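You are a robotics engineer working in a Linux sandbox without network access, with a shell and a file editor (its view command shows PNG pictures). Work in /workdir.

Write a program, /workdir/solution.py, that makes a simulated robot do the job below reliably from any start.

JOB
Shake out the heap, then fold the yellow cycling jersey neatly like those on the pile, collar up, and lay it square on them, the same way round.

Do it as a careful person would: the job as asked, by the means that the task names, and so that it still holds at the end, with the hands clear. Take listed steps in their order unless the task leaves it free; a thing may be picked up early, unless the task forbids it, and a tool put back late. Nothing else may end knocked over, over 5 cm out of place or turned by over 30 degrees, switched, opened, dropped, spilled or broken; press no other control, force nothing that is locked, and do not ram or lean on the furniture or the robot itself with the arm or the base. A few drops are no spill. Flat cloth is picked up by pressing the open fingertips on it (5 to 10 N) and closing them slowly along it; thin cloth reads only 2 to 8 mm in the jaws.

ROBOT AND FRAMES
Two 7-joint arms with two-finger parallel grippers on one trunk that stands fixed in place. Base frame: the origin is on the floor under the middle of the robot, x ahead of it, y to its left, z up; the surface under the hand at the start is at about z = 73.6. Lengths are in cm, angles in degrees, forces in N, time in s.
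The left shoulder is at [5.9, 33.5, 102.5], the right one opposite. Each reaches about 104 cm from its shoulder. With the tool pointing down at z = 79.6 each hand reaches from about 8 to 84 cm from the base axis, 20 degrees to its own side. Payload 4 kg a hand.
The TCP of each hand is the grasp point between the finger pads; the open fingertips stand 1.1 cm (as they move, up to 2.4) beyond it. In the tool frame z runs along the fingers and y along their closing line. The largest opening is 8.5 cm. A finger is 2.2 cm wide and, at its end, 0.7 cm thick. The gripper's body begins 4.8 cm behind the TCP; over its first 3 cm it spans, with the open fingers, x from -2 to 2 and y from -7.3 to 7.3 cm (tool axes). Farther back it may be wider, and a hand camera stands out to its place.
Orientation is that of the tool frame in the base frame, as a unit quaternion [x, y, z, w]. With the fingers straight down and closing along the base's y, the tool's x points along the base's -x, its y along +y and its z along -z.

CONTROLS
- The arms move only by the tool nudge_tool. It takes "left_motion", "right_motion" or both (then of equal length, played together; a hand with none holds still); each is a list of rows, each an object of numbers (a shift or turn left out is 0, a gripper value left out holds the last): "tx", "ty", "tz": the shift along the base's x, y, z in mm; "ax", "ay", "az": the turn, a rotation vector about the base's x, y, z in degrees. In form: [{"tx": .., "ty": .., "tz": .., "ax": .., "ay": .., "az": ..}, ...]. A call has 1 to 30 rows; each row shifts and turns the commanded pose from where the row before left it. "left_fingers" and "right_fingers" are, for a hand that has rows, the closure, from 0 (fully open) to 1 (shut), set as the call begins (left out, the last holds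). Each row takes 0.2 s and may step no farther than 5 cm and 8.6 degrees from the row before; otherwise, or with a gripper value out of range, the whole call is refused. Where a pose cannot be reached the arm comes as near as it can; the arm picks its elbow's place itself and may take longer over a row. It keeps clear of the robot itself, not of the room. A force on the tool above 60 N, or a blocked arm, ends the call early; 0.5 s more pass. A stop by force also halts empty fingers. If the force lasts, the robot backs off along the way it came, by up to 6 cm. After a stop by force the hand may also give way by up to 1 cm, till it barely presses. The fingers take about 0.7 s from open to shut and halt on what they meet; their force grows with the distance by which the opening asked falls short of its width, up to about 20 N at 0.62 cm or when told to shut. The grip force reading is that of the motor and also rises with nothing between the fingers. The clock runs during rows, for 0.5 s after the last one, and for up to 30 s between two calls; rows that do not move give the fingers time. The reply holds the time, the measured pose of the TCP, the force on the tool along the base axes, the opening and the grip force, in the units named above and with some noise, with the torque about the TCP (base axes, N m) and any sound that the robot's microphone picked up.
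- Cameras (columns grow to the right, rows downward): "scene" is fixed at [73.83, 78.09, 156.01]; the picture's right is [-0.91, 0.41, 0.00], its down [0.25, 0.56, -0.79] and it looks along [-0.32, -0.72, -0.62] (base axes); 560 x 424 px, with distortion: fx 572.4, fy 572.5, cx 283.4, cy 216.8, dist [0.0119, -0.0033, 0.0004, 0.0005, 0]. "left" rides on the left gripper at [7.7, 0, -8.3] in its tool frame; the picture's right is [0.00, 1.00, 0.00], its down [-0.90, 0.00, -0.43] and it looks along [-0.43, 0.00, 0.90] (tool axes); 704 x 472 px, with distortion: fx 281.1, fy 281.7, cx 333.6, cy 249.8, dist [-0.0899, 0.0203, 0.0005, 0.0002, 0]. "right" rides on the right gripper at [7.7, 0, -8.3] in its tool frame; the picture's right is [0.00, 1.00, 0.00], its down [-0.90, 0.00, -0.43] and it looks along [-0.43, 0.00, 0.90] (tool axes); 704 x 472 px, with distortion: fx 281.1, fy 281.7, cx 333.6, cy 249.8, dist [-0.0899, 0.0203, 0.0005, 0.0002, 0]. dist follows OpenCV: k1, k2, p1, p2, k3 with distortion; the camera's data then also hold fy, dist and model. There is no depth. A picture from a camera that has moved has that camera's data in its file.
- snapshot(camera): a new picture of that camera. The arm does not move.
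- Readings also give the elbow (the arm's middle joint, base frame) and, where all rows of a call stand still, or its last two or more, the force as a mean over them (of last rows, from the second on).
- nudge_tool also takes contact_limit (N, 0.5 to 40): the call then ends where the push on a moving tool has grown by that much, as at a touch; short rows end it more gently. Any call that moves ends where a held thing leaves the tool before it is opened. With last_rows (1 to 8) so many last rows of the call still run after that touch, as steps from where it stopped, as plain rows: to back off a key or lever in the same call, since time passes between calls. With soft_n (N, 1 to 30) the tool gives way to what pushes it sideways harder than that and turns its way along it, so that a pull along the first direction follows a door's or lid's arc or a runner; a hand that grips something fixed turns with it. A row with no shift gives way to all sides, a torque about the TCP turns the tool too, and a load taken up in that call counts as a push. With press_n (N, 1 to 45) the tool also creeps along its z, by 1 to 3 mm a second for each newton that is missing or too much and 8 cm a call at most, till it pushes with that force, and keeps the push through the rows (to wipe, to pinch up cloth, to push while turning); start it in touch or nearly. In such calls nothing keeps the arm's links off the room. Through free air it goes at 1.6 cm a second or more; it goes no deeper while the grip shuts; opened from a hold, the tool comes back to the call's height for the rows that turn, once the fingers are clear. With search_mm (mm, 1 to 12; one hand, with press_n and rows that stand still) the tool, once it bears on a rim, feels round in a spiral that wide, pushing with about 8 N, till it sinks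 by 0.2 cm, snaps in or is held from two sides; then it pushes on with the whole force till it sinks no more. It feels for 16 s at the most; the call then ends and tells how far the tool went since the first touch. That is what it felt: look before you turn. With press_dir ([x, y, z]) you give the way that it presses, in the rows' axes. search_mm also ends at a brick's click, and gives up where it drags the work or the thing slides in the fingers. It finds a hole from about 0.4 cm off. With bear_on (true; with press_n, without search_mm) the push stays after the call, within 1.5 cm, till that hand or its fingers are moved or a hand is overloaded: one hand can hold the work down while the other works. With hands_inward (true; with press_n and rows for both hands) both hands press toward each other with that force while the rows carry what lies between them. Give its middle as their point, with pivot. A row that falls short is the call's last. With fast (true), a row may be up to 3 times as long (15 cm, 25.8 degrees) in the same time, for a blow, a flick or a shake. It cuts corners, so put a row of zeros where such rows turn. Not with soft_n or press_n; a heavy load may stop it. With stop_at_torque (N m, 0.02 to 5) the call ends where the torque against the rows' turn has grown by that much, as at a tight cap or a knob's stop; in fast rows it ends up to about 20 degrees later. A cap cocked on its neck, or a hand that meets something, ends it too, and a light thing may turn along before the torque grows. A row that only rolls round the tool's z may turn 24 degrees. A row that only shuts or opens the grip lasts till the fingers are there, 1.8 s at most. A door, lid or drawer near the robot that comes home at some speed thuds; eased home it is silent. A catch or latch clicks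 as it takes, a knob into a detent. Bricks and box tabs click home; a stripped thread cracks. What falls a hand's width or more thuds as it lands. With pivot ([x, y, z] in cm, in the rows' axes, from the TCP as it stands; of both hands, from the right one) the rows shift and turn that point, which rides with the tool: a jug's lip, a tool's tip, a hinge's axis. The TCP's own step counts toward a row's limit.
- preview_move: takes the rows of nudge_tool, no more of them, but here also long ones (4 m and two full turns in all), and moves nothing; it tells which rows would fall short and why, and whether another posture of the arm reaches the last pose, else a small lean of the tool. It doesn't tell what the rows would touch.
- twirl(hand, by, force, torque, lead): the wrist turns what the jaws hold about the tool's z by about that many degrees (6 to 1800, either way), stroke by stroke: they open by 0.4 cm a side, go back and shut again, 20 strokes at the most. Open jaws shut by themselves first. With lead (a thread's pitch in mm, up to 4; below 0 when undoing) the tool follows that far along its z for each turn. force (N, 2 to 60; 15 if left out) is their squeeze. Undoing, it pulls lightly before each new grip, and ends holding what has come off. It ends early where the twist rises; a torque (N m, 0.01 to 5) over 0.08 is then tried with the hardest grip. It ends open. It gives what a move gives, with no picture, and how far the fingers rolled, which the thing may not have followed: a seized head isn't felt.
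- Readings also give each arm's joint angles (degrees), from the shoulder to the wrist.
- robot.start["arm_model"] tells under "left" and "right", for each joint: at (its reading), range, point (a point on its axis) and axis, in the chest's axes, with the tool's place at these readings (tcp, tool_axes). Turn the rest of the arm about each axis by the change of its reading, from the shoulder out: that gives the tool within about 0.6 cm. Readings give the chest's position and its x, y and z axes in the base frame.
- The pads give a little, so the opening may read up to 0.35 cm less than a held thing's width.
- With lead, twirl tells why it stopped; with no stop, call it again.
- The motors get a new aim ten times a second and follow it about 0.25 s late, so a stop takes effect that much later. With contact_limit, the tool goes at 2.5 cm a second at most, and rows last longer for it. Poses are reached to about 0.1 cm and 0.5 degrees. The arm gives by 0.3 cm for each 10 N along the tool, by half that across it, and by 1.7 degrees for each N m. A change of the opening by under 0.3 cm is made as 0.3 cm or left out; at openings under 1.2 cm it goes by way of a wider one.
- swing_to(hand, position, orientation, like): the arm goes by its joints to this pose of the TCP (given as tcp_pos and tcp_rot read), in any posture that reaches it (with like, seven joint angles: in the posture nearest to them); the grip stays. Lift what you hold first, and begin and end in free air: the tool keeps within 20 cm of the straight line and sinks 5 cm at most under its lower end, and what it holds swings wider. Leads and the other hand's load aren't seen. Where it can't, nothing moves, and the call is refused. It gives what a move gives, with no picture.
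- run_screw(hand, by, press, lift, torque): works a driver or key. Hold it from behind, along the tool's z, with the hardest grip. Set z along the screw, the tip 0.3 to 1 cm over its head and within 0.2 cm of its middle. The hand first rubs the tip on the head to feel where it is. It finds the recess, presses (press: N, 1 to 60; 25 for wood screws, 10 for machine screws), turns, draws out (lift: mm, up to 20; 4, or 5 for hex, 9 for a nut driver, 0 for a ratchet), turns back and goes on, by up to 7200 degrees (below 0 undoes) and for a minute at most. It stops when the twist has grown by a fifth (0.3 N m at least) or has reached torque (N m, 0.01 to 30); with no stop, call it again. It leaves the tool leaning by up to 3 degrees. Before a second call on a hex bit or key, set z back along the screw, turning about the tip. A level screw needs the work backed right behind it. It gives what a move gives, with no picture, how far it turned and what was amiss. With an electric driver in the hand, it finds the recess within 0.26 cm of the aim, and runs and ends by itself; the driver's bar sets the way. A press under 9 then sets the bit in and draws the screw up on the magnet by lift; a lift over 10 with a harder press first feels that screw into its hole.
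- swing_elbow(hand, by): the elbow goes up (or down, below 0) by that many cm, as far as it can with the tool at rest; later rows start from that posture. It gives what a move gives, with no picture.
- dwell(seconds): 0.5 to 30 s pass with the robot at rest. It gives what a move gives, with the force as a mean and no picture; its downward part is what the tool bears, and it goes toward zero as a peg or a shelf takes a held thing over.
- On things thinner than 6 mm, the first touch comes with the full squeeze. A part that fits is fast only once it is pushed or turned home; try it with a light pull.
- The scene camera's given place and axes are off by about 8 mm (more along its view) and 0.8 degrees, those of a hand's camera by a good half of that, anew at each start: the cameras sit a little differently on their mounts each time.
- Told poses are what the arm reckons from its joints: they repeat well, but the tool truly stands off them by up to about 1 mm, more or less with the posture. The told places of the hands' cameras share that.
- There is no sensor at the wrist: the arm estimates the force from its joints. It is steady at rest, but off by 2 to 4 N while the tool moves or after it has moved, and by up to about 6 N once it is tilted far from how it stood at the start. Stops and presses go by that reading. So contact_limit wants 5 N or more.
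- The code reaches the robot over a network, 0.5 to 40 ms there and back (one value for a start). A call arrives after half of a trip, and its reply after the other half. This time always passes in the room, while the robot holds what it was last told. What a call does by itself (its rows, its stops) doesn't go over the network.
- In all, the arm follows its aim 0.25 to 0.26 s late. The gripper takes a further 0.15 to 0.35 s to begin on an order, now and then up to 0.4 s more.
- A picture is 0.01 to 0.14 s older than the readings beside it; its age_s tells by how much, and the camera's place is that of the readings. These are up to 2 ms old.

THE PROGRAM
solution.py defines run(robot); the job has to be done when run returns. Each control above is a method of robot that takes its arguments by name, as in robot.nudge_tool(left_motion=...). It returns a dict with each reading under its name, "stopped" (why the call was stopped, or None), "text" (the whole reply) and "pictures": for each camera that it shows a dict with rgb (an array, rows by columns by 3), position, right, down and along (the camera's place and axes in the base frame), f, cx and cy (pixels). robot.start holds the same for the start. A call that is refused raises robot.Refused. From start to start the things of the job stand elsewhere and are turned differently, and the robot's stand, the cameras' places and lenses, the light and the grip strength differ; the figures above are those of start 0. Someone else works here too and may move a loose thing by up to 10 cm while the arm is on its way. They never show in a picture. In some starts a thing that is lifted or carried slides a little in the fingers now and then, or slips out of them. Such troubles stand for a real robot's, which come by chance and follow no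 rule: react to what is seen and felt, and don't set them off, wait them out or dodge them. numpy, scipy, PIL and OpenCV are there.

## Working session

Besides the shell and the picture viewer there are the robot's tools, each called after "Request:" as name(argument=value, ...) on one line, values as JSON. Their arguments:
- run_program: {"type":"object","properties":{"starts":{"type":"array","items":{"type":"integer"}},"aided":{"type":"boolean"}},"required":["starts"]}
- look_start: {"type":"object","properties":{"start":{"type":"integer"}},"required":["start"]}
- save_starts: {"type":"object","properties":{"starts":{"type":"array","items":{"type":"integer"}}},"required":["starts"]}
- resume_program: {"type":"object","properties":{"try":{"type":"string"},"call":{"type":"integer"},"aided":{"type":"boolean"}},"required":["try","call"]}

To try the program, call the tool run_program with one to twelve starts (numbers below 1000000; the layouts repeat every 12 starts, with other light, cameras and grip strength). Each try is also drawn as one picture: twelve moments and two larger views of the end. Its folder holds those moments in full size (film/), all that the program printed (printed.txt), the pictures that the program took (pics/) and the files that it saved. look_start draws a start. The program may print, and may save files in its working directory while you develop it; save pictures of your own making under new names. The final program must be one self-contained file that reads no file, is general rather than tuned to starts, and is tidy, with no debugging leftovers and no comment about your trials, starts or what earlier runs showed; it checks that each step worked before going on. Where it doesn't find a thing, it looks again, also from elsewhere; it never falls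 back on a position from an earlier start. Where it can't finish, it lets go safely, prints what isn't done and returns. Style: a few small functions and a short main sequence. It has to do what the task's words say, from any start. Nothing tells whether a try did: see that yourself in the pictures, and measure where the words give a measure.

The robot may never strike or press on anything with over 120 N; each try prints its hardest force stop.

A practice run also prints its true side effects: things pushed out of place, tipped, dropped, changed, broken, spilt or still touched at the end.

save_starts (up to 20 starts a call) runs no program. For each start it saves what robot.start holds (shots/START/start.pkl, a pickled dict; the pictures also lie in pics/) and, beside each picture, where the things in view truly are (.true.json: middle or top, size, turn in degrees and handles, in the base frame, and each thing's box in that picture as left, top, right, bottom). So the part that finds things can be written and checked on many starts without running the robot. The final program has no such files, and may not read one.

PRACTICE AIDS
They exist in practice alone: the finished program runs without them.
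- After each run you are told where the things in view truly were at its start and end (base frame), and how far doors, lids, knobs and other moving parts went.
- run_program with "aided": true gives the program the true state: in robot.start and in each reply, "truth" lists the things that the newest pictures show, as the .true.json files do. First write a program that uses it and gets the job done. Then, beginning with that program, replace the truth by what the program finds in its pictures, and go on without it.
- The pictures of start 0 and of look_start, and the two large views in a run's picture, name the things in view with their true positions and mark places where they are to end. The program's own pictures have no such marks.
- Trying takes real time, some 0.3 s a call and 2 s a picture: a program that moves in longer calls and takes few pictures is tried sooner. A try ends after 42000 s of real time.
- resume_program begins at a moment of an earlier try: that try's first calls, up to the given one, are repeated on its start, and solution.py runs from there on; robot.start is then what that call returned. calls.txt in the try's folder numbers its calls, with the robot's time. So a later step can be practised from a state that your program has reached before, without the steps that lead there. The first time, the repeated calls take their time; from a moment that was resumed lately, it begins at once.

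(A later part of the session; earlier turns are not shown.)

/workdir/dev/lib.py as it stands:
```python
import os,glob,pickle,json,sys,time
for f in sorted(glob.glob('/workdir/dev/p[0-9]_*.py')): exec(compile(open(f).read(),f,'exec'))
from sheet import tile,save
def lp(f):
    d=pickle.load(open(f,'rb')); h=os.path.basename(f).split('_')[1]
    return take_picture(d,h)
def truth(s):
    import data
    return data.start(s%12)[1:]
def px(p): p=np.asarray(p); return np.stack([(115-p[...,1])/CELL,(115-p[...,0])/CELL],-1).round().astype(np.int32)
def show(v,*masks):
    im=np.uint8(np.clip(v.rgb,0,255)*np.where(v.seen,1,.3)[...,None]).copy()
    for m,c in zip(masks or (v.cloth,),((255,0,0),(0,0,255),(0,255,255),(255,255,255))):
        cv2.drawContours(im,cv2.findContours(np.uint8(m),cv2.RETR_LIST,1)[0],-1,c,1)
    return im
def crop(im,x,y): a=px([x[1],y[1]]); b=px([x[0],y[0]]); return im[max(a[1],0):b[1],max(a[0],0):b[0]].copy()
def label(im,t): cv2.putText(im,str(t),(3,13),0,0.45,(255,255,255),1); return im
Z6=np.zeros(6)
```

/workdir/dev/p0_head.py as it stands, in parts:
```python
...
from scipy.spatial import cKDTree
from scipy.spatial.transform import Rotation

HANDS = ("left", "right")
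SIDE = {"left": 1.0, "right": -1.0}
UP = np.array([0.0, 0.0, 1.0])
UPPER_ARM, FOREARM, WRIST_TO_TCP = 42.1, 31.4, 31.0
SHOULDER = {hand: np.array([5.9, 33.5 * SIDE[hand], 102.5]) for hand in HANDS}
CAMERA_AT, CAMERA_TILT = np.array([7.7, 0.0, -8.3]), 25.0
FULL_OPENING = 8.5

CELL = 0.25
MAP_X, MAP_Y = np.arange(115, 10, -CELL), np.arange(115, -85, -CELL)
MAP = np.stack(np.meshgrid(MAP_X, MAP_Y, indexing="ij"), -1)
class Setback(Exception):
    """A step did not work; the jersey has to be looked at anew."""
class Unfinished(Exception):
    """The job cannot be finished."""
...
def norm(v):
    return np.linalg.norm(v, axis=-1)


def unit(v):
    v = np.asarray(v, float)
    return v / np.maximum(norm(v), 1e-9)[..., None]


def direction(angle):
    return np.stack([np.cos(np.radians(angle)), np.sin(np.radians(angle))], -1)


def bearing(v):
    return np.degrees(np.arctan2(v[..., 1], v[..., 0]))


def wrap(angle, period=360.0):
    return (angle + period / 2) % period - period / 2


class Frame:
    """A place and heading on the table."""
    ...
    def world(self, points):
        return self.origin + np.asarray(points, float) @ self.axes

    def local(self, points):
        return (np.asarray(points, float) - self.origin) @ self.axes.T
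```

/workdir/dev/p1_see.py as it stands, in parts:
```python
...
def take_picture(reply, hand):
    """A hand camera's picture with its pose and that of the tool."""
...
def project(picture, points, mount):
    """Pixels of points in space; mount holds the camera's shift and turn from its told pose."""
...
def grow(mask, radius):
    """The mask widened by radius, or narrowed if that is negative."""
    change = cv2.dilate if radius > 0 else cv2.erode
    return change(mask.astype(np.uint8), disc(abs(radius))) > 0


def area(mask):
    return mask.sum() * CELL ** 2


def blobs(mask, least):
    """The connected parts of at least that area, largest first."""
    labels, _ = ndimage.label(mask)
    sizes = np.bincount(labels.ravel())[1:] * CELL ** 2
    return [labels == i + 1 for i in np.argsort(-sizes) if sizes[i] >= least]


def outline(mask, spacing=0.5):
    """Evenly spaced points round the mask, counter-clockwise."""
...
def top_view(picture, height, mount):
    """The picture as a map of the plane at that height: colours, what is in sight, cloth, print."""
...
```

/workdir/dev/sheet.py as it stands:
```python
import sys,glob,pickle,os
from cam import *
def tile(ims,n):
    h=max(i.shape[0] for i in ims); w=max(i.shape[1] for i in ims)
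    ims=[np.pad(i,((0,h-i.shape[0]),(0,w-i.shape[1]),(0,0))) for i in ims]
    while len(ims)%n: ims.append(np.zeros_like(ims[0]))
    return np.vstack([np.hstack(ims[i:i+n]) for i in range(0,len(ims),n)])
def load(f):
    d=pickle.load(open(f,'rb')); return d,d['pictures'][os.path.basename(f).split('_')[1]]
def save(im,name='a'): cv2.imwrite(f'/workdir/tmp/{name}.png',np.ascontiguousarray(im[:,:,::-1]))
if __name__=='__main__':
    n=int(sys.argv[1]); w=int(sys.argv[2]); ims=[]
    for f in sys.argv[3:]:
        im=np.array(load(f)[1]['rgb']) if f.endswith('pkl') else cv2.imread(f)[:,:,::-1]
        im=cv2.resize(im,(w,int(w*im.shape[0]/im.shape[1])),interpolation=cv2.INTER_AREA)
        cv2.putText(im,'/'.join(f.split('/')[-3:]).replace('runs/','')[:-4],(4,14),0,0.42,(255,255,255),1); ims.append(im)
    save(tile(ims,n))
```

View /workdir/tmp/a.png

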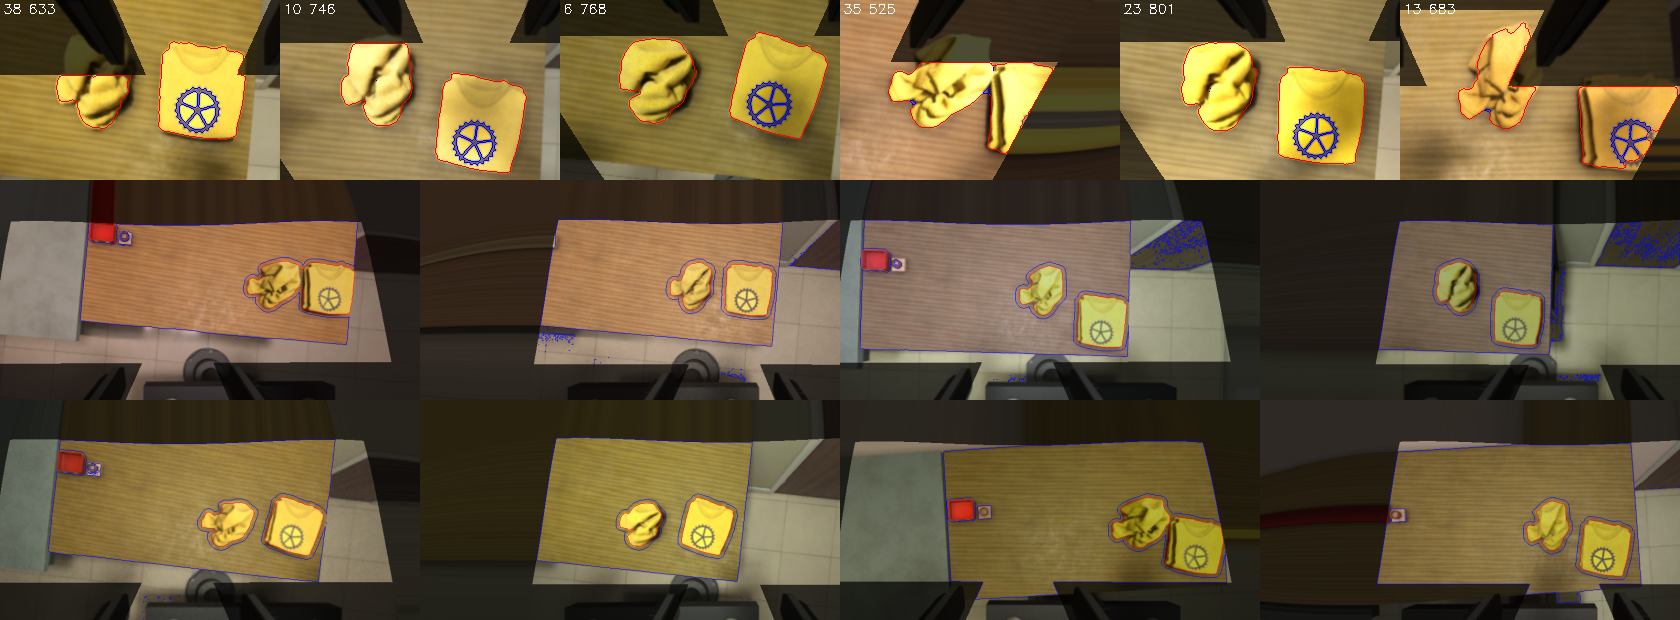

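```bash
cd /workdir/dev && cat > p2_shape.py <<'EOF'
# ---------------------------------------------------------------- shapes on the map

def find_emblem(view, near=None):
    """The middle of the round print if all of it is in sight, else None."""
    best = None
    for blob in blobs(ndimage.binary_fill_holes(grow(view.ink, 0.75)), 50):
        ring = outline(grow(grow(blob, -3), 3) if grow(blob, -3).any() else blob)
        middle = ring.mean(0)
        radii = norm(ring - middle)
        if radii.std() < 0.06 * radii.mean() and view.seen[grow(blob, 0.5)].all():
            if near is None or norm(middle - near) < (12 if best is None else norm(best - near)):
                best = middle
    return best


def fit_rectangle(mask, angle=None):
    """Frame and size of the rectangle along the middles of the mask's sides, its x nearest to angle."""
    ring = outline(mask, CELL)
    middle, _, turn = cv2.minAreaRect(ring.astype(np.float32))
    frame = Frame(middle, turn if angle is None else angle + wrap(turn - angle, 90))
    size = np.ptp(frame.local(ring), axis=0)
    for _ in range(3):
        points, places, slopes, weights = frame.local(ring), np.zeros((2, 2)), [], []
        for axis, end in product((0, 1), (0, 1)):
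            side = points[((points[:, axis] > 0) == end) & (abs(points[:, 1 - axis]) < 0.4 * size[1 - axis])]
            if len(side) < 4:
                return frame, size
            places[axis, end] = np.median(side[:, axis])
            slopes.append(np.polyfit(side[:, 1 - axis], side[:, axis], 1)[0] * (2 * axis - 1))
            weights.append(size[1 - axis] ** 3)
        size = places[:, 1] - places[:, 0]
        frame = Frame(frame.world(places.mean(1)), frame.angle + np.degrees(np.average(slopes, weights=weights)))
    return frame, size


def box_mask(frame, size, margin=0.0):
    return (abs(frame.local(MAP)) < np.asarray(size) / 2 + margin).all(-1)


def find_tips(mask, radius, bulk=None):
    """The outline's corners, sharpest first: place, the way into the cloth and index on the outline."""
    ring = outline(mask)
    cells = MAP[::2, ::2][(mask if bulk is None else bulk)[::2, ::2]]
    near = cKDTree(cells).query_ball_point(ring, radius)
    opening = np.array([len(n) for n in near]) * (2 * CELL) ** 2 / (np.pi * radius ** 2) * 360
    opening = ndimage.gaussian_filter1d(opening, 1.0, mode="wrap")
    peaks = np.flatnonzero(opening == ndimage.minimum_filter1d(opening, 17, mode="wrap"))
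    return [SimpleNamespace(at=ring[i], inward=unit(cells[near[i]].mean(0) - ring[i]), opening=opening[i], index=i)
            for i in peaks[np.argsort(opening[peaks])] if opening[i] < 160]


def find_hem(mask, width):
    """The straight end with two square corners, as a frame whose x points out of the cloth, and its width."""
    ring, best, least = outline(mask), None, 1.0
    tips = [tip for tip in find_tips(mask, 4) if tip.opening < 130]
    for a, b in product(tips, tips):
        span = norm(b.at - a.at)
        if abs(span - width) > 0.16 * width:
            continue
        frame = Frame((a.at + b.at) / 2, bearing(b.at - a.at) - 90)
        points = frame.local(np.roll(ring, -a.index, 0))
        count = (b.index - a.index) % len(ring)
        sides = np.vstack([points[count:count + 30], points[-30:]])
        flaw = max(abs(points[:count, 0]).max() / 3, abs(abs(sides[:, 1]) - span / 2).max() / 5)
        if flaw < least:
            best, least = (frame, span), flaw
    return best


def find_near_edge(views):
    """The table's edge next to the robot, as a frame whose x points across the table."""
    points = []
    for view in views:
        top = grow(grow(view.table | grow(view.cloth, 2), -1.5), 1.5)
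        points.append(MAP[top & np.roll(grow(view.seen, -0.5) & ~top, -1, 0)])
    points, angles, steps = np.vstack(points), np.arange(-30, 30, 0.5), np.arange(10, 60, 0.25)
    votes = np.array([np.histogram(points @ direction(angle), steps)[0] for angle in angles], float)
    i, j = np.unravel_index(ndimage.gaussian_filter1d(votes, 2).argmax(), votes.shape)
    return Frame(steps[j] * direction(angles[i]), angles[i])


def calibrate(pictures, emblem):
    """Both cameras' mount errors and the emblem's place in space, from many pictures of it."""
    mounts = {hand: np.zeros(6) for hand in HANDS}
    for _ in range(2):
        sightings = []
        for picture in pictures:
            middle = find_emblem(top_view(picture, emblem[2], mounts[picture.hand]), emblem[:2])
            if middle is not None:
                sightings.append((picture, project(picture, np.r_[middle, emblem[2]], mounts[picture.hand])))

        def errors(x):
            mount = dict(zip(HANDS, x[:12].reshape(2, 6)))
            misses = [(project(picture, x[12:], mount[picture.hand]) - pixel) / 0.5 for picture, pixel in sightings]
            return np.concatenate([x[:12] / 0.35, (x[12:] - emblem) / 5, *misses])

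        fit = least_squares(errors, np.r_[np.zeros(12), emblem], loss="soft_l1", f_scale=3)
        mounts, emblem = dict(zip(HANDS, fit.x[:12].reshape(2, 6))), fit.x[12:]
    return mounts, emblem, len(sightings) >= 5 and abs(fit.fun).max() < 6


EOF
cat > p3_arms.py <<'EOF'
# ---------------------------------------------------------------- arms

def tool(yaw, tilt=(0.0, 0.0)):
    """The hand pointing down with its camera toward yaw, then tilted to point along tilt (degrees in x, y)."""
    tilt = np.asarray(tilt, float)
    tip = Rotation.from_rotvec(np.stack([tilt[..., 1], -tilt[..., 0], 0 * tilt[..., 0]], -1), degrees=True)
    return tip * Rotation.from_rotvec(np.multiply.outer(yaw, UP), degrees=True) * Rotation.from_quat([1, 0, 0, 0])


def heading(hand, point):
    return bearing(np.asarray(point)[..., :2] - SHOULDER[hand][:2])


def fingertip(opening):
    """How far the fingertips stand beyond the TCP."""
    return 2.4 + 5.7 * (np.cos(np.arcsin(opening / 11.4 - 0.105)) - 0.9945)


def posture(hand, position, rotation):
    """Elbow-up joint angles for tool poses, points along the arm, and the wrist's place from the shoulder."""
    position = np.atleast_2d(position)
    wrist = position - rotation.apply([0, 0, WRIST_TO_TCP])
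    out = wrist - SHOULDER[hand]
    span, swing = np.clip(norm(out), 20, UPPER_ARM + FOREARM - 0.1), bearing(out)
    bend = np.degrees(np.arccos((span ** 2 - UPPER_ARM ** 2 - FOREARM ** 2) / (2 * UPPER_ARM * FOREARM)))
    rise = np.arccos((span ** 2 + UPPER_ARM ** 2 - FOREARM ** 2) / (2 * UPPER_ARM * span))
    dip = np.degrees(np.arctan2(norm(out[:, :2]), out[:, 2]) - rise)
    elbow = SHOULDER[hand] + Rotation.from_euler("ZY", np.c_[swing, dip], degrees=True).apply(UPPER_ARM * UP)
    forearm = Rotation.from_euler("ZY", np.c_[swing, dip + bend], degrees=True)
    roll, pitch, twist = (forearm.inv() * rotation * Rotation.from_quat([0, 0, 1, 0])).as_euler("ZYZ", degrees=True).T
    joints = np.c_[-SIDE[hand] * swing, dip, 0 * dip, bend, SIDE[hand] * roll, pitch, SIDE[hand] * twist]
    links = ((position, wrist), (wrist, elbow), (elbow, SHOULDER[hand]))
    body = [a + (b - a) * share for a, b in links for share in (0.25, 0.5, 0.75, 1.0)]
    body += [position + rotation.apply(part) for part in ([5.5, 0, -8.5], [4, 0, -17])]
    return joints, np.stack(body, 1), out


def strain(joints, out):
    """How far postures lie beyond what the arm does with ease."""
    def over(value, limit):
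        return np.maximum(value - limit, 0)
    return (6 * over(norm(out), 68) + 40 * over(norm(out), 71.5) + 5 * over(33, norm(out))
            + 4 * over(17, norm(out[:, :2])) + 4 * over(joints[:, 5], 110) + 4 * over(abs(joints[:, 6]), 155))


def choose_poses(options):
    """From each hand's (positions, rotations, costs), the cheapest poses that keep the arms apart."""
    costs, bodies, picks = [], [], []
    for hand, (positions, rotations, cost) in options.items():
        joints, body, out = posture(hand, positions, rotations)
        cost = cost + strain(joints, out)
        keep = np.argsort(cost)[:70]
        costs.append(cost[keep])
        bodies.append(body[keep].astype(np.float32))
        picks.append(keep)
    total = costs[0]
    if len(costs) == 2:
        gaps = cdist(*(body.reshape(-1, 3) for body in bodies)).reshape(bodies[0].shape[:2] + bodies[1].shape[:2])
        total = costs[0][:, None] + costs[1] + 20 * np.maximum(13 - gaps.min((1, 3)), 0)
    best = np.unravel_index(total.argmin(), total.shape)
    return {hand: keep[i] for hand, keep, i in zip(options, picks, best)}, total.min()


def row(shift=(0, 0, 0), turn=(0, 0, 0)):
    return dict(zip(("tx", "ty", "tz", "ax", "ay", "az"), np.r_[10.0 * np.asarray(shift), turn].tolist()))


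class Arms:
    """Both arms; a station is a dict that gives some hands a pose (position, rotation)."""

    def __init__(self, robot):
        self.robot, self.state = robot, dict(robot.start)
        self.aim = {hand: self.pose(hand) for hand in HANDS}

    def call(self, control, **arguments):
        reply = getattr(self.robot, control)(**arguments)
        self.state.update(reply)
        return reply

    def pose(self, hand):
        return np.array(self.state[hand + "_tcp_pos"], float), Rotation.from_quat(self.state[hand + "_tcp_rot"])

    def opening(self, hand):
        return self.state[hand + "_gripper_width"]

    def picture(self, hand):
        self.call("snapshot", camera=hand)
        return take_picture(self.state, hand)

    def follow(self, stations, step=4.8, opening=None, **options):
        """Go through the stations in straight lines; returns why the move was stopped, if it was."""
        rows = {hand: [] for hand in stations[0]}
        for station in stations:
            legs = {hand: (position - self.aim[hand][0], (rotation * self.aim[hand][1].inv()).as_rotvec(degrees=True))
                    for hand, (position, rotation) in station.items()}
            count = int(max(1, *(np.ceil(max(norm(shift) / step, norm(turn) / 8)) for shift, turn in legs.values())))
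            for hand, (shift, turn) in legs.items():
                rows[hand] += [row(shift / count, turn / count)] * count
            self.aim.update(station)
        if opening is not None:
            options.update({hand + "_fingers": float(1 - opening / FULL_OPENING) for hand in rows})
        stopped = None
        while any(rows.values()) and not stopped:
            motions = {hand + "_motion": part[:30] for hand, part in rows.items()}
            stopped = self.call("nudge_tool", **motions, **options)["stopped"]
            rows = {hand: part[30:] for hand, part in rows.items()}
        if stopped or "press_n" in options:
            self.aim.update({hand: self.pose(hand) for hand in rows})
        return stopped

    def shifted(self, hands, shift=(0, 0, 0)):
        return {hand: (self.aim[hand][0] + shift, self.aim[hand][1]) for hand in hands}

    def swing(self, hand, position, rotation):
        """Swing one empty hand to a pose with its elbow up; tells whether it got there."""
        try:
            self.call("swing_to", hand=hand, position=np.asarray(position, float).tolist(),
                      orientation=rotation.as_quat().tolist(), like=posture(hand, position, rotation)[0][0].tolist())
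        except self.robot.Refused:
            return False
        self.aim[hand] = self.pose(hand)
        return norm(self.aim[hand][0] - position) < 1

    def park(self, hand):
        return self.swing(hand, [40, 32 * SIDE[hand], 130], tool(0, (12, 0)))

    def clearance(self, hand, pose):
        """How near the arm in that pose comes to the other one as it stands."""
        other = HANDS[hand == "left"]
        return cdist(posture(hand, *pose)[1][0], posture(other, *self.aim[other])[1][0]).min()

    def travel(self, station):
        """Bring empty hands to a station in free air, clearing the way where the other arm is in it."""
        order = sorted(station, key=lambda hand: -self.clearance(hand, station[hand]))
        if self.clearance(order[0], station[order[0]]) < 16:
            self.park(HANDS[order[0] == "left"])
        if all(self.swing(hand, *station[hand]) for hand in order):
            return
        for hand in HANDS:
            self.park(hand)
        if not all(self.swing(hand, *station[hand]) for hand in order[::-1]) and self.follow([station]):
            raise Setback("the hands could not get to their places")


EOF
cat > p4_scene.py <<'EOF'
# ---------------------------------------------------------------- looking round

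def eye_pose(hand, target, height, short=20.0, turn=0.0, pitch=0.0):
    """A pose whose camera looks down from that height, as near as it gets to `short` before the target."""
    way = heading(hand, target)
    rotation = tool(way + turn, CAMERA_TILT * direction(way + turn) + pitch * direction(way))
    ranges = np.arange(30.0, 90.0)
    cameras = np.c_[SHOULDER[hand][:2] + ranges[:, None] * direction(way), np.full(len(ranges), height)]
    positions = cameras - rotation.apply(CAMERA_AT)
    joints, _, out = posture(hand, positions, rotation)
    best = np.argmin(abs(ranges + short - norm(target - SHOULDER[hand][:2])) + strain(joints, out))
    return positions[best], rotation


class Scene:
    """What is known of the table and the pile, and the means to look at the jersey."""

    def __init__(self, arms):
        self.arms = arms
        self.mounts = {hand: np.zeros(6) for hand in HANDS}
        self.height = ROUGH_TABLE_HEIGHT
        self.edge = self.free = self.pile = self.size = self.emblem = self.jersey_at = None

    def view(self, picture, above):
        return top_view(picture, self.height + above, self.mounts[picture.hand])

    def survey(self):
        """Find the table, the pile and the heap, feel the table's height and calibrate the cameras."""
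        pictures = [take_picture(self.arms.state, hand) for hand in HANDS]
        for sideways, lean in ((30, 12), (14, 30), (48, 25)):
            self.arms.travel({hand: (np.array([40, sideways * SIDE[hand], 130]), tool(0, (lean, 0))) for hand in HANDS})
            pictures += [self.arms.picture(hand) for hand in HANDS]
            if self.find_things(pictures):
                break
        else:
            raise Unfinished("the heap and the pile were not both found")
        self.feel_table()
        for _ in range(3):
            if self.measure_pile():
                return
        raise Unfinished("the pile could not be measured")

    def find_things(self, pictures):
        raised = [self.view(picture, 3) for picture in pictures[-2:]]
        things = blobs(grow(grow(agreed(raised, "cloth"), -2), 2), 80)
        emblems = [middle for middle in map(find_emblem, raised) if middle is not None]
        piles = [thing for thing in things if any(norm(MAP[thing] - middle).min() < 1 for middle in emblems)]
        if len(things) < 2 or not piles:
            return False
        pile = max(piles, key=lambda thing: area(thing) / np.prod(cv2.minAreaRect(np.float32(outline(thing)))[1]))
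        heap = next(thing for thing in things if thing is not pile)
        self.pile, self.size = fit_rectangle(pile)
        self.emblem = np.r_[min(emblems, key=lambda middle: norm(middle - self.pile.origin)), self.height + 3]
        self.jersey_at = MAP[heap].mean(0)
        level = [self.view(picture, 0) for picture in pictures]
        self.edge = find_near_edge(level)
        votes = sum(view.table * 1.0 - (view.seen & ~view.table & ~grow(view.cloth, 4)) for view in level)
        free = ((votes > 0) | grow(heap | pile, 6)) & (self.edge.local(MAP)[..., 0] > 0)
        self.free = ~sum(blobs(grow(grow(~free, -0.25), 0.25), 6), np.zeros_like(free))
        self.bare = self.free & ~grow(heap | pile, 4)
        return True

    def feel_table(self):
        spots = MAP[grow(self.bare, -9)]
        hand = HANDS[int(self.jersey_at[1] < self.pile.origin[1])]
        spot = spots[np.argmin(norm(spots - self.jersey_at) + 2 * abs(norm(spots - SHOULDER[hand][:2]) - 50))]
        rotation = tool(heading(hand, spot))
        self.arms.travel({hand: (np.r_[spot, self.height + 18], rotation)})
        self.arms.follow([{hand: (np.r_[spot, self.height + 5], rotation)}], opening=FULL_OPENING)
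        self.arms.follow([{hand: (np.r_[spot, self.height - 3], rotation)}], contact_limit=6)
        self.arms.follow([self.arms.shifted([hand])] * 3, press_n=7)
        self.height = self.arms.pose(hand)[0][2] - fingertip(FULL_OPENING)
        self.arms.follow([self.arms.shifted([hand], 18 * UP)])

    def measure_pile(self):
        """Look at the pile's emblem from several sides, which also shows how the cameras are mounted."""
        pictures = []
        for hand in sorted(HANDS, key=lambda hand: -norm(self.pile.origin - SHOULDER[hand][:2])):
            self.arms.park(HANDS[hand == "left"])
            for height, short, turn, pitch in ((56, 28, 0, 0), (42, 20, -65, 20), (42, 20, 65, 20), (38, 4, 0, 0)):
                self.arms.travel({hand: eye_pose(hand, self.pile.origin, self.height + height, short, turn, pitch)})
                pictures.append(self.arms.picture(hand))
        mounts, emblem, agrees = calibrate(pictures, self.emblem)
        if agrees:
            self.mounts, self.emblem = mounts, emblem
        view = self.view(pictures[-1], self.emblem[2] - self.height - 1)
        middle = find_emblem(view, self.emblem[:2])
        if middle is None:
            return False
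        self.emblem[:2] = self.emblem[:2] if agrees else middle
        pile = min(blobs(view.cloth, 12), key=lambda thing: norm(MAP[thing] - middle).min())
        self.pile, self.size = fit_rectangle(pile, bearing(MAP[pile].mean(0) - middle))
        return agrees

    def track_pile(self, pictures):
        """Follow the pile by its emblem, in case someone has moved it; tells whether it has moved."""
        picture = min(pictures, key=lambda picture: norm(picture.position[:2] - self.emblem[:2]))
        for picture in [picture] + pictures:
            middle = find_emblem(self.view(picture, self.emblem[2] - self.height), self.emblem[:2])
            if middle is not None:
                shift = middle - self.emblem[:2]
                if norm(shift) > 1:
                    self.pile, self.emblem[:2] = Frame(self.pile.origin + shift, self.pile.angle), middle
                return norm(shift) > 1
        return False

    def look(self, above=0.7, height=58.0):
        """The jersey as both hand cameras see it from above."""
        for attempt in range(4):
            self.arms.follow([self.arms.shifted(HANDS)], opening=FULL_OPENING)
            self.arms.travel({hand: eye_pose(hand, self.jersey_at, self.height + height, 22) for hand in HANDS})
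            pictures = [self.arms.picture(hand) for hand in HANDS]
            self.track_pile(pictures)
            sight = self.find_jersey(pictures, above)
            if sight is None:
                self.jersey_at = self.edge.world([30, 25 * (attempt - 1)])
                continue
            self.jersey_at = MAP[sight.mask].mean(0)
            if sight.whole or attempt > 1:
                return sight
        raise Unfinished("the jersey is nowhere to be seen on the table")

    def find_jersey(self, pictures, above):
        views = [self.view(picture, above) for picture in pictures]
        elsewhere = ~box_mask(self.pile, self.size, 2) & (self.edge.local(MAP)[..., 0] > -4)
        parts = blobs(grow(grow(agreed(views, "cloth") & elsewhere, -0.75), 0.75), 100)
        if not parts:
            return None
        seen = np.any([view.seen for view in views], 0)
        return SimpleNamespace(
            mask=parts[0], bulk=np.any([view.cloth for view in views], 0), views=views, pictures=pictures,
            whole=seen[grow(parts[0], 1)].all(), ink=max(area(view.ink & grow(parts[0], -1.5)) for view in views))


def agreed(views, kind):
    """Where all the views that see a place find that kind of thing."""
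    masks = [getattr(view, kind) for view in views]
    return np.any(masks, 0) & np.all([mask | ~view.seen for mask, view in zip(masks, views)], 0)


EOF
cat > p5_carry.py <<'EOF'
# ---------------------------------------------------------------- pinching and carrying cloth

TILTS = np.array([tilt for tilt in product(np.arange(-72.0, 73, 6), repeat=2) if np.hypot(*tilt) <= 75])


def grip(at, closing, path, slack=0.5):
    """A pinch at a place on the table, the jaws closing along a bearing, and the way to carry it.

    The path lists (place of the fingertips, turn of the cloth so far, wished tilt of the hand);
    slack is the cost for each degree that the jaws close off that bearing.
    """
    return SimpleNamespace(at=np.asarray(at, float), closing=closing, path=path, slack=slack)


def pinch_options(hand, hold, opening):
    """Poses that put both open fingertips on the cloth, with their costs and yaws."""
    off, flip, lean = np.array(list(product(np.arange(-90, 90, 10), (0, 180), np.arange(-20, 56, 5)))).T
    yaw = hold.closing + 90 + off + flip
    rotations = tool(yaw, lean[:, None] * direction(yaw))
    positions = hold.at - rotations.apply([0, 0, fingertip(opening)]) + np.outer(1.1 * abs(np.sin(np.radians(lean))), UP)
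    twist = wrap(yaw - heading(hand, hold.at))
    twists = np.array([twist + turn - heading(hand, place) + heading(hand, hold.at) for place, turn, _ in hold.path])
    twist = np.maximum(abs(twists).max(0), abs(twist))
    return (positions, rotations, hold.slack * abs(off) + abs(lean) + 0.05 * twist + 3 * np.maximum(twist - 135, 0)), yaw


def plan_for(holds, opening):
    """The stations that carry out each hand's grip, the pinch first, and what they cost."""
    options, yaws = {}, {}
    for hand, hold in holds.items():
        options[hand], yaws[hand] = pinch_options(hand, hold, opening)
    picks, cost = choose_poses(options)
    yaws = {hand: yaws[hand][i] for hand, i in picks.items()}
    stations, worst = [{hand: (options[hand][0][i], options[hand][1][i]) for hand, i in picks.items()}], 0.0
    for stops in zip(*(hold.path for hold in holds.values())):
        for hand, (place, turn, wish) in zip(holds, stops):
            rotations = tool(yaws[hand] + turn, TILTS)
            positions = place - rotations.apply([0, 0, fingertip(0)])
            low = holds[hand].at[2] + 5.5 - (positions + rotations.apply(CAMERA_AT))[:, 2]
            options[hand] = positions, rotations, 0.5 * norm(TILTS - wish) + 30 * np.maximum(low, 0)
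        picks, step_cost = choose_poses(options)
        stations.append({hand: (options[hand][0][i], options[hand][1][i]) for hand, i in picks.items()})
        worst = max(worst, step_cost)
    return SimpleNamespace(stations=stations, cost=cost + worst, hands=list(holds), holds=holds, opening=opening)


def plan(grips, opening=4.5):
    """The easiest way to share the grips between the hands."""
    return min((plan_for(dict(zip(hands, grips)), opening) for hands in (HANDS, HANDS[::-1])), key=lambda way: way.cost)


def check_hold(arms, hands, stopped=None):
    if stopped or any(arms.opening(hand) < 0.1 for hand in hands):
        raise Setback(stopped or "the jaws are empty")


def pinch(scene, way, sight, hover=12.0, thickness=0.8):
    """Press the open fingertips on the cloth and close them, if it still lies as it was seen."""
    arms = scene.arms

    def above(height):
        return {hand: (position + height * UP, rotation) for hand, (position, rotation) in way.stations[0].items()}

    for hand in set(HANDS) - set(way.hands):
        arms.park(hand)
    arms.travel(above(hover))
    arms.follow([above(thickness + 3)], opening=way.opening)
    arms.follow([above(thickness + 0.8), above(thickness)])
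    arms.follow([arms.shifted(way.hands)], opening=0, press_n=PINCH_FORCE, press_dir=[0, 0, -1])
    check_hold(arms, way.hands)


def carry(arms, stations, **options):
    check_hold(arms, stations[0], arms.follow(stations, **options))


def shake(arms, hands):
    """Jerk the hanging cloth down and up so that its folds fall out."""
    carry(arms, [arms.shifted(hands, -5 * UP), arms.shifted(hands)] * 3, step=15, fast=True)


def let_go(arms, hands, away=None, opening=4.5):
    """Open the jaws and draw the hands off the cloth, each first by its shift in away."""
    arms.follow([arms.shifted(hands)], opening=opening)
    clear = {hand: (arms.aim[hand][0] + (away[hand] if away else arms.aim[hand][1].apply([0, 0, -3])), arms.aim[hand][1])
             for hand in hands}
    arms.follow([clear, {hand: (position + 12 * UP, rotation) for hand, (position, rotation) in clear.items()}])


EOF
cat > p6_spread.py <<'EOF'
# ---------------------------------------------------------------- shaking out and spreading

def work_place(scene):
    """Where the jersey is to lie for folding: the collar's middle, with x toward the hem."""
    pile = scene.edge.local(MAP[box_mask(scene.pile, scene.size)])[:, 1]
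    side = np.sign(scene.edge.local(MAP[scene.free])[:, 1].mean() - pile.mean())
    ahead = scene.edge.local([scene.edge.origin[0] + 20, 0])[1]
    across = side * max((side * pile).max() + 1.2 * scene.size[1] + 4, side * ahead)
    return Frame(scene.edge.world([3, across]), scene.edge.angle), side


def lay_profile(length, extra):
    """(Distance still to go, height) for hands that lift cloth of that length and trail it onto the table."""
    run = length + extra
    return [(run, length + 8), (run, length + 3), (run - 14, length - 4), ((run - 14) / 2, (length - 3) / 2), (0, 1.2)]


def hang_and_lay(scene, way, sight, hover=12.0):
    """Pinch, lift, shake, trail the jersey onto the table and let go."""
    pinch(scene, way, sight, hover)
    carry(scene.arms, way.stations[1:4])
    shake(scene.arms, way.hands)
    carry(scene.arms, way.stations[4:])
    let_go(scene.arms, way.hands)


def draw_out(scene, sight, tip):
    """Shake the jersey by one tip and trail it along the table, which brings its far ends out."""
    place, side = work_place(scene)
    at, length = tip.at + 2.5 * tip.inward, 2.3 * scene.size[0]
    start, end = place.world([22, -side * 24]), place.world([11, side * 46])
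    way = unit(end - start)
    turn = wrap(bearing(-way) - bearing(tip.inward), 180)
    path = [(np.r_[at, scene.height + 25], 0, 0), (np.r_[at, scene.height + 50], turn / 2, 0)]
    path += [(np.r_[end - left * way, scene.height + height], turn, 0) for left, height in lay_profile(length, 17)]
    hang_and_lay(scene, plan([grip(np.r_[at, scene.height], bearing(tip.inward) + 90, path, 0.2)]), sight, 17)
    scene.jersey_at = end - way * length / 2


def two_hand_way(scene, points, closings, end, length, extra):
    """Carry two points so that the first ends on the left of the frame `end`, trailing along its x."""
    middle, half = (points[0] + points[1]) / 2, norm(points[0] - points[1]) / 2
    turn = wrap(end.angle + 90 - bearing(points[0] - points[1]))
    profile = lay_profile(length, extra)
    top = end.world([-profile[0][0], 0])
    stops = [(middle + 0.2 * (top - middle), 0.1 * turn, 0.4 * length), (middle + 0.6 * (top - middle), 0.5 * turn, length)]
    stops += [(end.world([-left, 0]), turn, height) for left, height in profile]
    grips = []
    for point, closing, side in zip(points, closings, (1, -1)):
        path = [(np.r_[Frame(at, end.angle - turn + part).world([0, side * half]), scene.height + height], part, 0)
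                for at, part, height in stops]
        grips.append(grip(np.r_[point, scene.height], closing, path, 0.2))
    return plan(grips)


def open_out(scene, sight, tips):
    """Shake the jersey by two tips and trail it toward the robot; returns where they end."""
    place, _ = work_place(scene)
    tips = sorted(tips, key=lambda tip: place.local(tip.at)[1])
    points = [tip.at + 2.5 * tip.inward for tip in tips]
    end = Frame(place.world([3, 2]), place.angle + 180)
    way = two_hand_way(scene, points, [bearing(tip.inward) + 90 for tip in tips], end, 1.55 * scene.size[0], 8)
    hang_and_lay(scene, way, sight)
    scene.jersey_at = end.world([-16, 0])
    return [hold.path[-1][0][:2] for hold in way.holds.values()]


def lay_by_hem(scene, sight, hem, width):
    """Shake the jersey by its hem corners and trail it away from the robot, so the collar lies nearest."""
    place, _ = work_place(scene)
    length = 2 * scene.size[0]
    points = hem.world([[-2.2, width / 2 - 2.8], [-2.2, 2.8 - width / 2]])
    points = sorted(points, key=lambda point: -place.local(point)[1])
    end = Frame(place.world([length - 2, 0]), place.angle)
    hang_and_lay(scene, two_hand_way(scene, points, [hem.angle + 90] * 2, end, length - 2, 8), sight)
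    scene.jersey_at = place.world([length / 2, 0])


def spread(scene):
    held = None
    for _ in range(5):
        sight = scene.look()
        tips = find_tips(sight.mask, 5)
        ends = max(combinations(tips, 2), key=lambda pair: norm(pair[0].at - pair[1].at))
        hem = find_hem(sight.mask, 1.6 * scene.size[1])
        if hem:
            lay_by_hem(scene, sight, *hem)
            break
        elif norm(ends[0].at - ends[1].at) < 1.5 * scene.size[0]:
            held = draw_out(scene, sight, find_tips(sight.mask, 7, sight.bulk)[0])
        elif held is None:
            held = open_out(scene, sight, ends)
        else:
            line = Frame(held[0], bearing(held[1] - held[0]))
            lowest = max(tips, key=lambda tip: abs(line.local(tip.at)[1]))
            kept = [min(tips, key=lambda tip: norm(tip.at - point)) for point in held]
            held = open_out(scene, sight, (lowest, max(kept, key=lambda tip: norm(tip.at - lowest.at))))
    scene.look()


def run(robot):
    scene = Scene(Arms(robot))
    scene.survey()
    spread(scene)
EOF
python3 - <<'EOF'
s=open('/workdir/dev/p0_head.py').read()
s=s.replace("from scipy.spatial.transform","from scipy.spatial.distance import cdist\nfrom scipy.spatial.transform").replace("FULL_OPENING = 8.5\n","FULL_OPENING = 8.5\nPINCH_FORCE = 8.0\nROUGH_TABLE_HEIGHT = 74.0\n")
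open('/workdir/dev/p0_head.py','w').write(s)
EOF
cat > hook.py <<'EOF'


# ---- development hooks
import time as _time, pickle as _pickle, traceback as _tb
_T0=_time.time(); _SC=[]; _P=[]
def log(*a):
    with open('log.txt','a') as f: print(*a,file=f)
def _things(r):
    t=r.get('truth'); return (t['things'] if isinstance(t,dict) else t) or []
def _state(sc):
    return {k:(('F',v.origin,v.angle) if isinstance(v,Frame) else ('B',np.packbits(v)) if isinstance(v,np.ndarray) and v.dtype==bool else v) for k,v in vars(sc).items() if k!='arms'}
class _Proxy:
    def __init__(s,robot): s.r=robot; s.start=robot.start; s.Refused=robot.Refused; s.n=0
    def __getattr__(s,name):
        def f(**kw):
            try: r=getattr(s.r,name)(**kw)
            except s.Refused as e: log('  REFUSED',name,kw.get('hand'),np.round(kw.get('position',0)),str(e)[:160]); raise
            s.n+=1
            if name=='snapshot':
                c=kw['camera']
                _pickle.dump({**r,'pictures':{c:r['pictures'][c]},'scene':_state(_SC[-1]) if _SC else None},open(f'snap{s.n:03d}_{c}_.pkl','wb'))
                log(f'  #{s.n} snap {c}',*[(t['own_corners'],t['neck'],t['lies_open'],t['top_z']) for t in _things(r) if 'own_corners' in t and c=='right'])
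            else:
                log(f"  #{s.n} [{_time.time()-_T0:.0f}s t={r.get('time_s')}] {name}",{k:(len(v) if 'motion' in k else v) for k,v in kw.items() if k not in('position','orientation','like','press_dir')},'STOP '+r['stopped'][:110] if r.get('stopped') else '',*[f"\n      {h}: {r[h+'_tcp_pos']} w={r[h+'_gripper_width']} F={r[h+'_ft_force']} q={np.round(r[h+'_joint angles']).astype(int).tolist()}" for h in HANDS if h+'_motion' in kw or kw.get('hand')==h])
            return r
        return f
def _wrap(name):
    f=globals()[name]
    def g(*a,**k):
        log('>',name,f'(after #{_P[0].n})')
        try: r=f(*a,**k)
        except Exception as e: log('! ',name,repr(e)[:200]); raise
        if name=='plan': log('   cost',round(r.cost),{h:np.round(x.at[:2],1).tolist() for h,x in r.holds.items()})
        return r
    globals()[name]=g
for _n in 'plan draw_out open_out lay_by_hem spread fold_side fold_in_half stack recover'.split():
    if _n in globals(): _wrap(_n)
_init=Scene.__init__
def _i(s,*a): _init(s,*a); _SC.append(s)
Scene.__init__=_i
_run=run
def run(robot):
    _P.append(_Proxy(robot))
    try: _run(_P[0])
    except Exception: log(_tb.format_exc()); print(_tb.format_exc()[-250:])
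EOF
cat > build.sh <<'EOF'
#!/bin/bash
cd /workdir/dev; cat p[0-9]_*.py "$@" hook.py > ../solution.py; python3 -c "exec(open('../solution.py').read())"; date
EOF
chmod +x build.sh; cat >> lib.py <<'EOF'
def scene_of(f):
    sc=Scene(None)
    for k,v in pickle.load(open(f,'rb'))['scene'].items():
        if isinstance(v,tuple) and isinstance(v[0],str): v=Frame(v[1],v[2]) if v[0]=='F' else np.unpackbits(v[1]).reshape(MAP.shape[:2])>0
        setattr(sc,k,v)
    return sc
EOF
cat > t_front.py <<'EOF'
from lib import *
import lib
ims=[]
def fake(scene,way,sight,hover=0): print('   cost',round(way.cost),way.hands,end='')
lib.hang_and_lay=fake
for s in range(12):
    pile,heap,zt=truth(s)
    d=pickle.load(open(f'../shots/{s}/start.pkl','rb'))
    P=[lp(f) for f in sorted(glob.glob(f'../runs/006_start{s}/snap*'))]
    sc=Scene(None); ok=sc.find_things([take_picture(d,h) for h in HANDS]+P[:2]); sc.height=zt
    m,e,ag=calibrate(P,sc.emblem); sc.mounts=m; sc.emblem=e
    T=Frame(pile['centre'][:2],pile['yaw']+90)
    v=sc.view(P[1],3); b=min(blobs(v.cloth,12),key=lambda t:norm(MAP[t]-e[:2]).min()); sc.pile,sc.size=fit_rectangle(b,bearing(MAP[b].mean(0)-e[:2]))
    print('\n',s,ok,ag,'edge',sc.edge.origin.round(),sc.edge.angle,'emb',T.local(e[:2]).round(2),round(e[2]-zt,2),'pile',T.local(sc.pile.origin).round(1),round(sc.pile.angle-T.angle,1),sc.size.round(1),'work',work_place(sc)[0].origin.round(),end='')
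    si=sc.find_jersey(P[-2:],0.7); tips=find_tips(si.mask,7,si.bulk)
    print(' tip',norm(tips[0].at+2.5*tips[0].inward-heap['own_corners'][2][:2]).round(1),[round(t.opening) for t in tips[:2]],end='')
    draw_out(sc,si,tips[0]); pl=work_place(sc)[0]
    lay_by_hem(sc,si,Frame(pl.world([36,0]),pl.angle),34)
    ims.append(cv2.resize(show(sc.view(P[0],0),sc.free,si.mask),None,fx=.4,fy=.4,interpolation=cv2.INTER_AREA))
r=outline(si.mask); print('ccw',cv2.contourArea(np.float32(r),True)>0)
save(tile(ims,4))
EOF
python3 t_front.py
```

```text
 0 True False edge [24.  0.] 1.0 emb [-4.81  0.58] 3.81 pile [ 0.2 -0.1] -2.2 [22.7 20.5] work [27. 17.] tip 2.8 [116, 120]   cost 27 ['left']   cost 67 ['left', 'right']
 1 True True edge [26.  2.] 4.0 emb [-5.14  0.53] 3.71 pile [-0.  0.] -1.3 [22.8 20.6] work [28.  9.] tip 2.3 [110, 123]   cost 29 ['left']   cost 45 ['left', 'right']
 2 True True edge [40. -4.] -5.0 emb [-4.9   0.43] 2.87 pile [-0.2 -0. ] -1.3 [22.5 20.7] work [44.  1.] tip 2.6 [116, 121]   cost 34 ['right']   cost 56 ['left', 'right']
 3 True True edge [32. -1.] -1.5 emb [-5.1   0.35] 3.82 pile [-0.  -0.1] -1.6 [23.1 20.7] work [36. 32.] tip 12.9 [126, 129]   cost 27 ['left']   cost 60 ['left', 'right']
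 4 True False edge [24.  3.] 7.0 emb [-5.31  0.63] 5.1 pile [-0.2  0.3] -1.1 [22.8 20.6] work [25. 16.] tip 2.2 [120, 129]   cost 26 ['left']   cost 82 ['right', 'left']
 5 True True edge [29. -0.] -0.5 emb [-4.79  0.66] 3.5 pile [0.3 0. ] -1.1 [22.9 20.5] work [32. 25.] tip 2.2 [116, 124]   cost 28 ['left']   cost 56 ['left', 'right']
 6 True False edge [32. -4.] -6.5 emb [-4.92  0.35] 3.34 pile [ 0.2 -0.2] -0.5 [22.7 20.4] work [38. 21.] tip 2.4 [113, 124]   cost 29 ['left']   cost 38 ['left', 'right']
 7 True False edge [21.  1.] 4.0 emb [-5.1   0.27] 4.72 pile [-0.1 -0.4] -1.2 [23.  21.4] work [25. -1.] tip 2.6 [120, 130]   cost 20 ['right']   cost 36 ['left', 'right']
 8 True True edge [26. -3.] -6.0 emb [-4.87  0.32] 3.41 pile [ 0.2 -0.3] -1.6 [23.  20.5] work [31. 15.] tip 2.3 [114, 125]   cost 29 ['left']   cost 28 ['left', 'right']
 9 True False edge [23. -1.] -3.0 emb [-4.89  0.67] 3.62 pile [0.1 0.1] -1.5 [22.8 20.5] work [27. 12.] tip 2.3 [112, 120]   cost 29 ['left']   cost 65 ['left', 'right']
 10 True True edge [22. -1.] -1.5 emb [-5.05  0.46] 3.55 pile [ 0.1 -0.1] -1.8 [22.8 20.5] work [25.  9.] tip 2.4 [116, 123]   cost 29 ['left']   cost 51 ['left', 'right']
 11 True False edge [22. -2.] -5.0 emb [-5.01  0.31] 3.52 pile [ 0.1 -0.1] -1.9 [22.8 20.8] work [26.  3.] tip 2.2 [110, 122]   cost 24 ['right']   cost 35 ['left', 'right']ccw True
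```

```bash
cd /workdir/dev && python3 - <<'EOF'
s=open('p2_shape.py').read()
s=s.replace('''def find_hem(''','''def find_limb(mask):
    """The end of the largest part that sticks out of a heap, as a tip."""
    depth = ndimage.distance_transform_edt(mask) * CELL
    core = depth > 0.75 * depth.max()
    beyond = ndimage.distance_transform_edt(~core) * CELL - 0.75 * depth.max()
    limb = max(blobs(mask & (beyond > 0), 0) or [mask], key=lambda part: beyond[part].sum())
    middle = MAP[limb].mean(0)
    inward = unit(MAP[core][norm(MAP[core] - middle).argmin()] - middle)
    return SimpleNamespace(at=middle + inward * ((MAP[limb] - middle) @ inward).min(), inward=inward)


def find_hem(''')
open('p2_shape.py','w').write(s)
s=open('p6_spread.py').read()
s=s.replace("find_tips(sight.mask, 7, sight.bulk)[0]","find_limb(sight.mask)")
open('p6_spread.py','w').write(s)
EOF
python3 - <<'EOF'
from lib import *
import lib
ls=lib.least_squares
def spy(*a,**k):
    r=ls(*a,**k); spy.r=r; return r
lib.least_squares=spy
for s in range(12):
    pile,heap,zt=truth(s)
    P=[lp(f) for f in sorted(glob.glob(f'../runs/006_start{s}/snap*'))]
    sc=Scene(None); ok=sc.find_things(P[:2]); sc.height=zt
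    m,e,ag=calibrate(P,sc.emblem)
    si=sc.find_jersey(P[-2:],0.7); t=find_limb(si.mask)
    F=Frame(heap['own_corners'][2][:2],bearing(np.subtract(heap['own_corners'][2],heap['own_corners'][0])))
    print(s,F.local(t.at+2.5*t.inward).round(1),round(wrap(bearing(t.inward)-F.angle)),'|',spy.r.fun[15:].round(1), abs(spy.r.x[:12]).max().round(2))
EOF
```

```text
0 [-0.2  1.3] 176 | [ 0.5 -0.4  0.1  0.2 -0.1  0.  -0.2  0.3] 0.46
1 [-1.1  1.9] 173 | [-0.  -0.3  0.2 -0.2 -0.   0.3 -0.1  0.1 -0.   0.1] 0.2
2 [-1.3  1.8] 174 | [ 0.5 -0.1 -0.3 -0.5 -0.3 -0.3  0.1 -0.2 -0.2  0.5  0.1  0.6] 0.5
3 [-1.1  1.5] 169 | [ 0.3 -0.1  0.   0.3 -0.1 -0.  -0.2  0.1  0.1 -0. ] 0.42
4 [-1.3  1.9] 170 | [ 0.1  0.8  0.3 -0.3 -0.1  0.2 -0.3 -0.6] 0.31
5 [-1.   1.5] 179 | [ 1.3 -0.  -0.2  0.1 -0.2 -0.2  0.2 -0.  -1.   0.4] 0.35
6 [-1.3  1.6] 178 | [ 0.3 -0.2 -0.3  0.3  0.2 -0.2 -0.5  0.2] 0.41
7 [-1.5  2.1] 174 | [-0.1  0.3  0.4 -0.5  0.   0.3  0.  -0.2] 0.57
8 [-1.   1.1] 174 | [ 0.3 -0.1  0.3  0.1  0.1  0.1 -0.2  0.1 -0.3  0.1] 0.3
9 [-1.   1.8] 174 | [ 0.3 -0.1  0.1  0.   0.1  0.1 -0.4  0. ] 0.31
10 [-1.   1.9] 177 | [ 0.4 -0.4 -0.5  0.4 -0.  -0.2  0.4 -0.2 -0.4  0.5] 0.64
11 [-0.5  1.2] 171 | [ 0.1 -0.1  0.4 -0.  -0.1  0.2  0.   0. ] 0.34
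```

```bash
cd /workdir/dev && ./build.sh; cat > looks.py <<'EOF'
"""looks.py RUN [starts] : one row per start, one fused top view per look"""
from lib import *
def pairs(d):
    fs=sorted(glob.glob(d+'/snap*.pkl')); n=lambda f:int(os.path.basename(f)[4:7])
    return [(a,b) for a,b in zip(fs,fs[1:]) if n(b)==n(a)+1 and '_left' in a and '_right' in b]
def sights(d,above=0.7):
    for a,b in pairs(d):
        sc=scene_of(b)
        if sc.pile is None or lp(a).position[2]<sc.height+33: continue
        yield sc,sc.find_jersey([lp(a),lp(b)],above),b
if __name__=='__main__':
    run=sys.argv[1]; ds=sorted(glob.glob(f'../runs/{run}_start*'),key=lambda d:int(d.split('start')[1]))
    sl=eval('slice('+os.environ.get('SL','None')+')'); k=float(os.environ.get('K',.7)); cols=int(os.environ.get('C',2))
    if len(sys.argv)>2: ds=[d for d in ds if d.split('start')[1] in sys.argv[2:]]
    rows=[]
    for d in ds:
        ims=[]
        for sc,si,f in list(sights(d))[sl]:
            if si is None: continue
            p=MAP[si.mask]; x,y=(p.min(0)+p.max(0))/2; x=max(x,40)
            v=max(si.views,key=lambda v:v.seen[si.mask].sum())
            im=cv2.resize(crop(show(v,si.mask),(x-29,x+29),(y-32,y+32)),None,fx=k,fy=k,interpolation=cv2.INTER_AREA)
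            ims.append(label(im,d.split('start')[1]+' #'+os.path.basename(f)[4:7]))
        if ims: rows.append(tile(ims,len(ims)))
    save(tile(rows,cols))
EOF
```

```text
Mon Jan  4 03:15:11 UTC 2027
```

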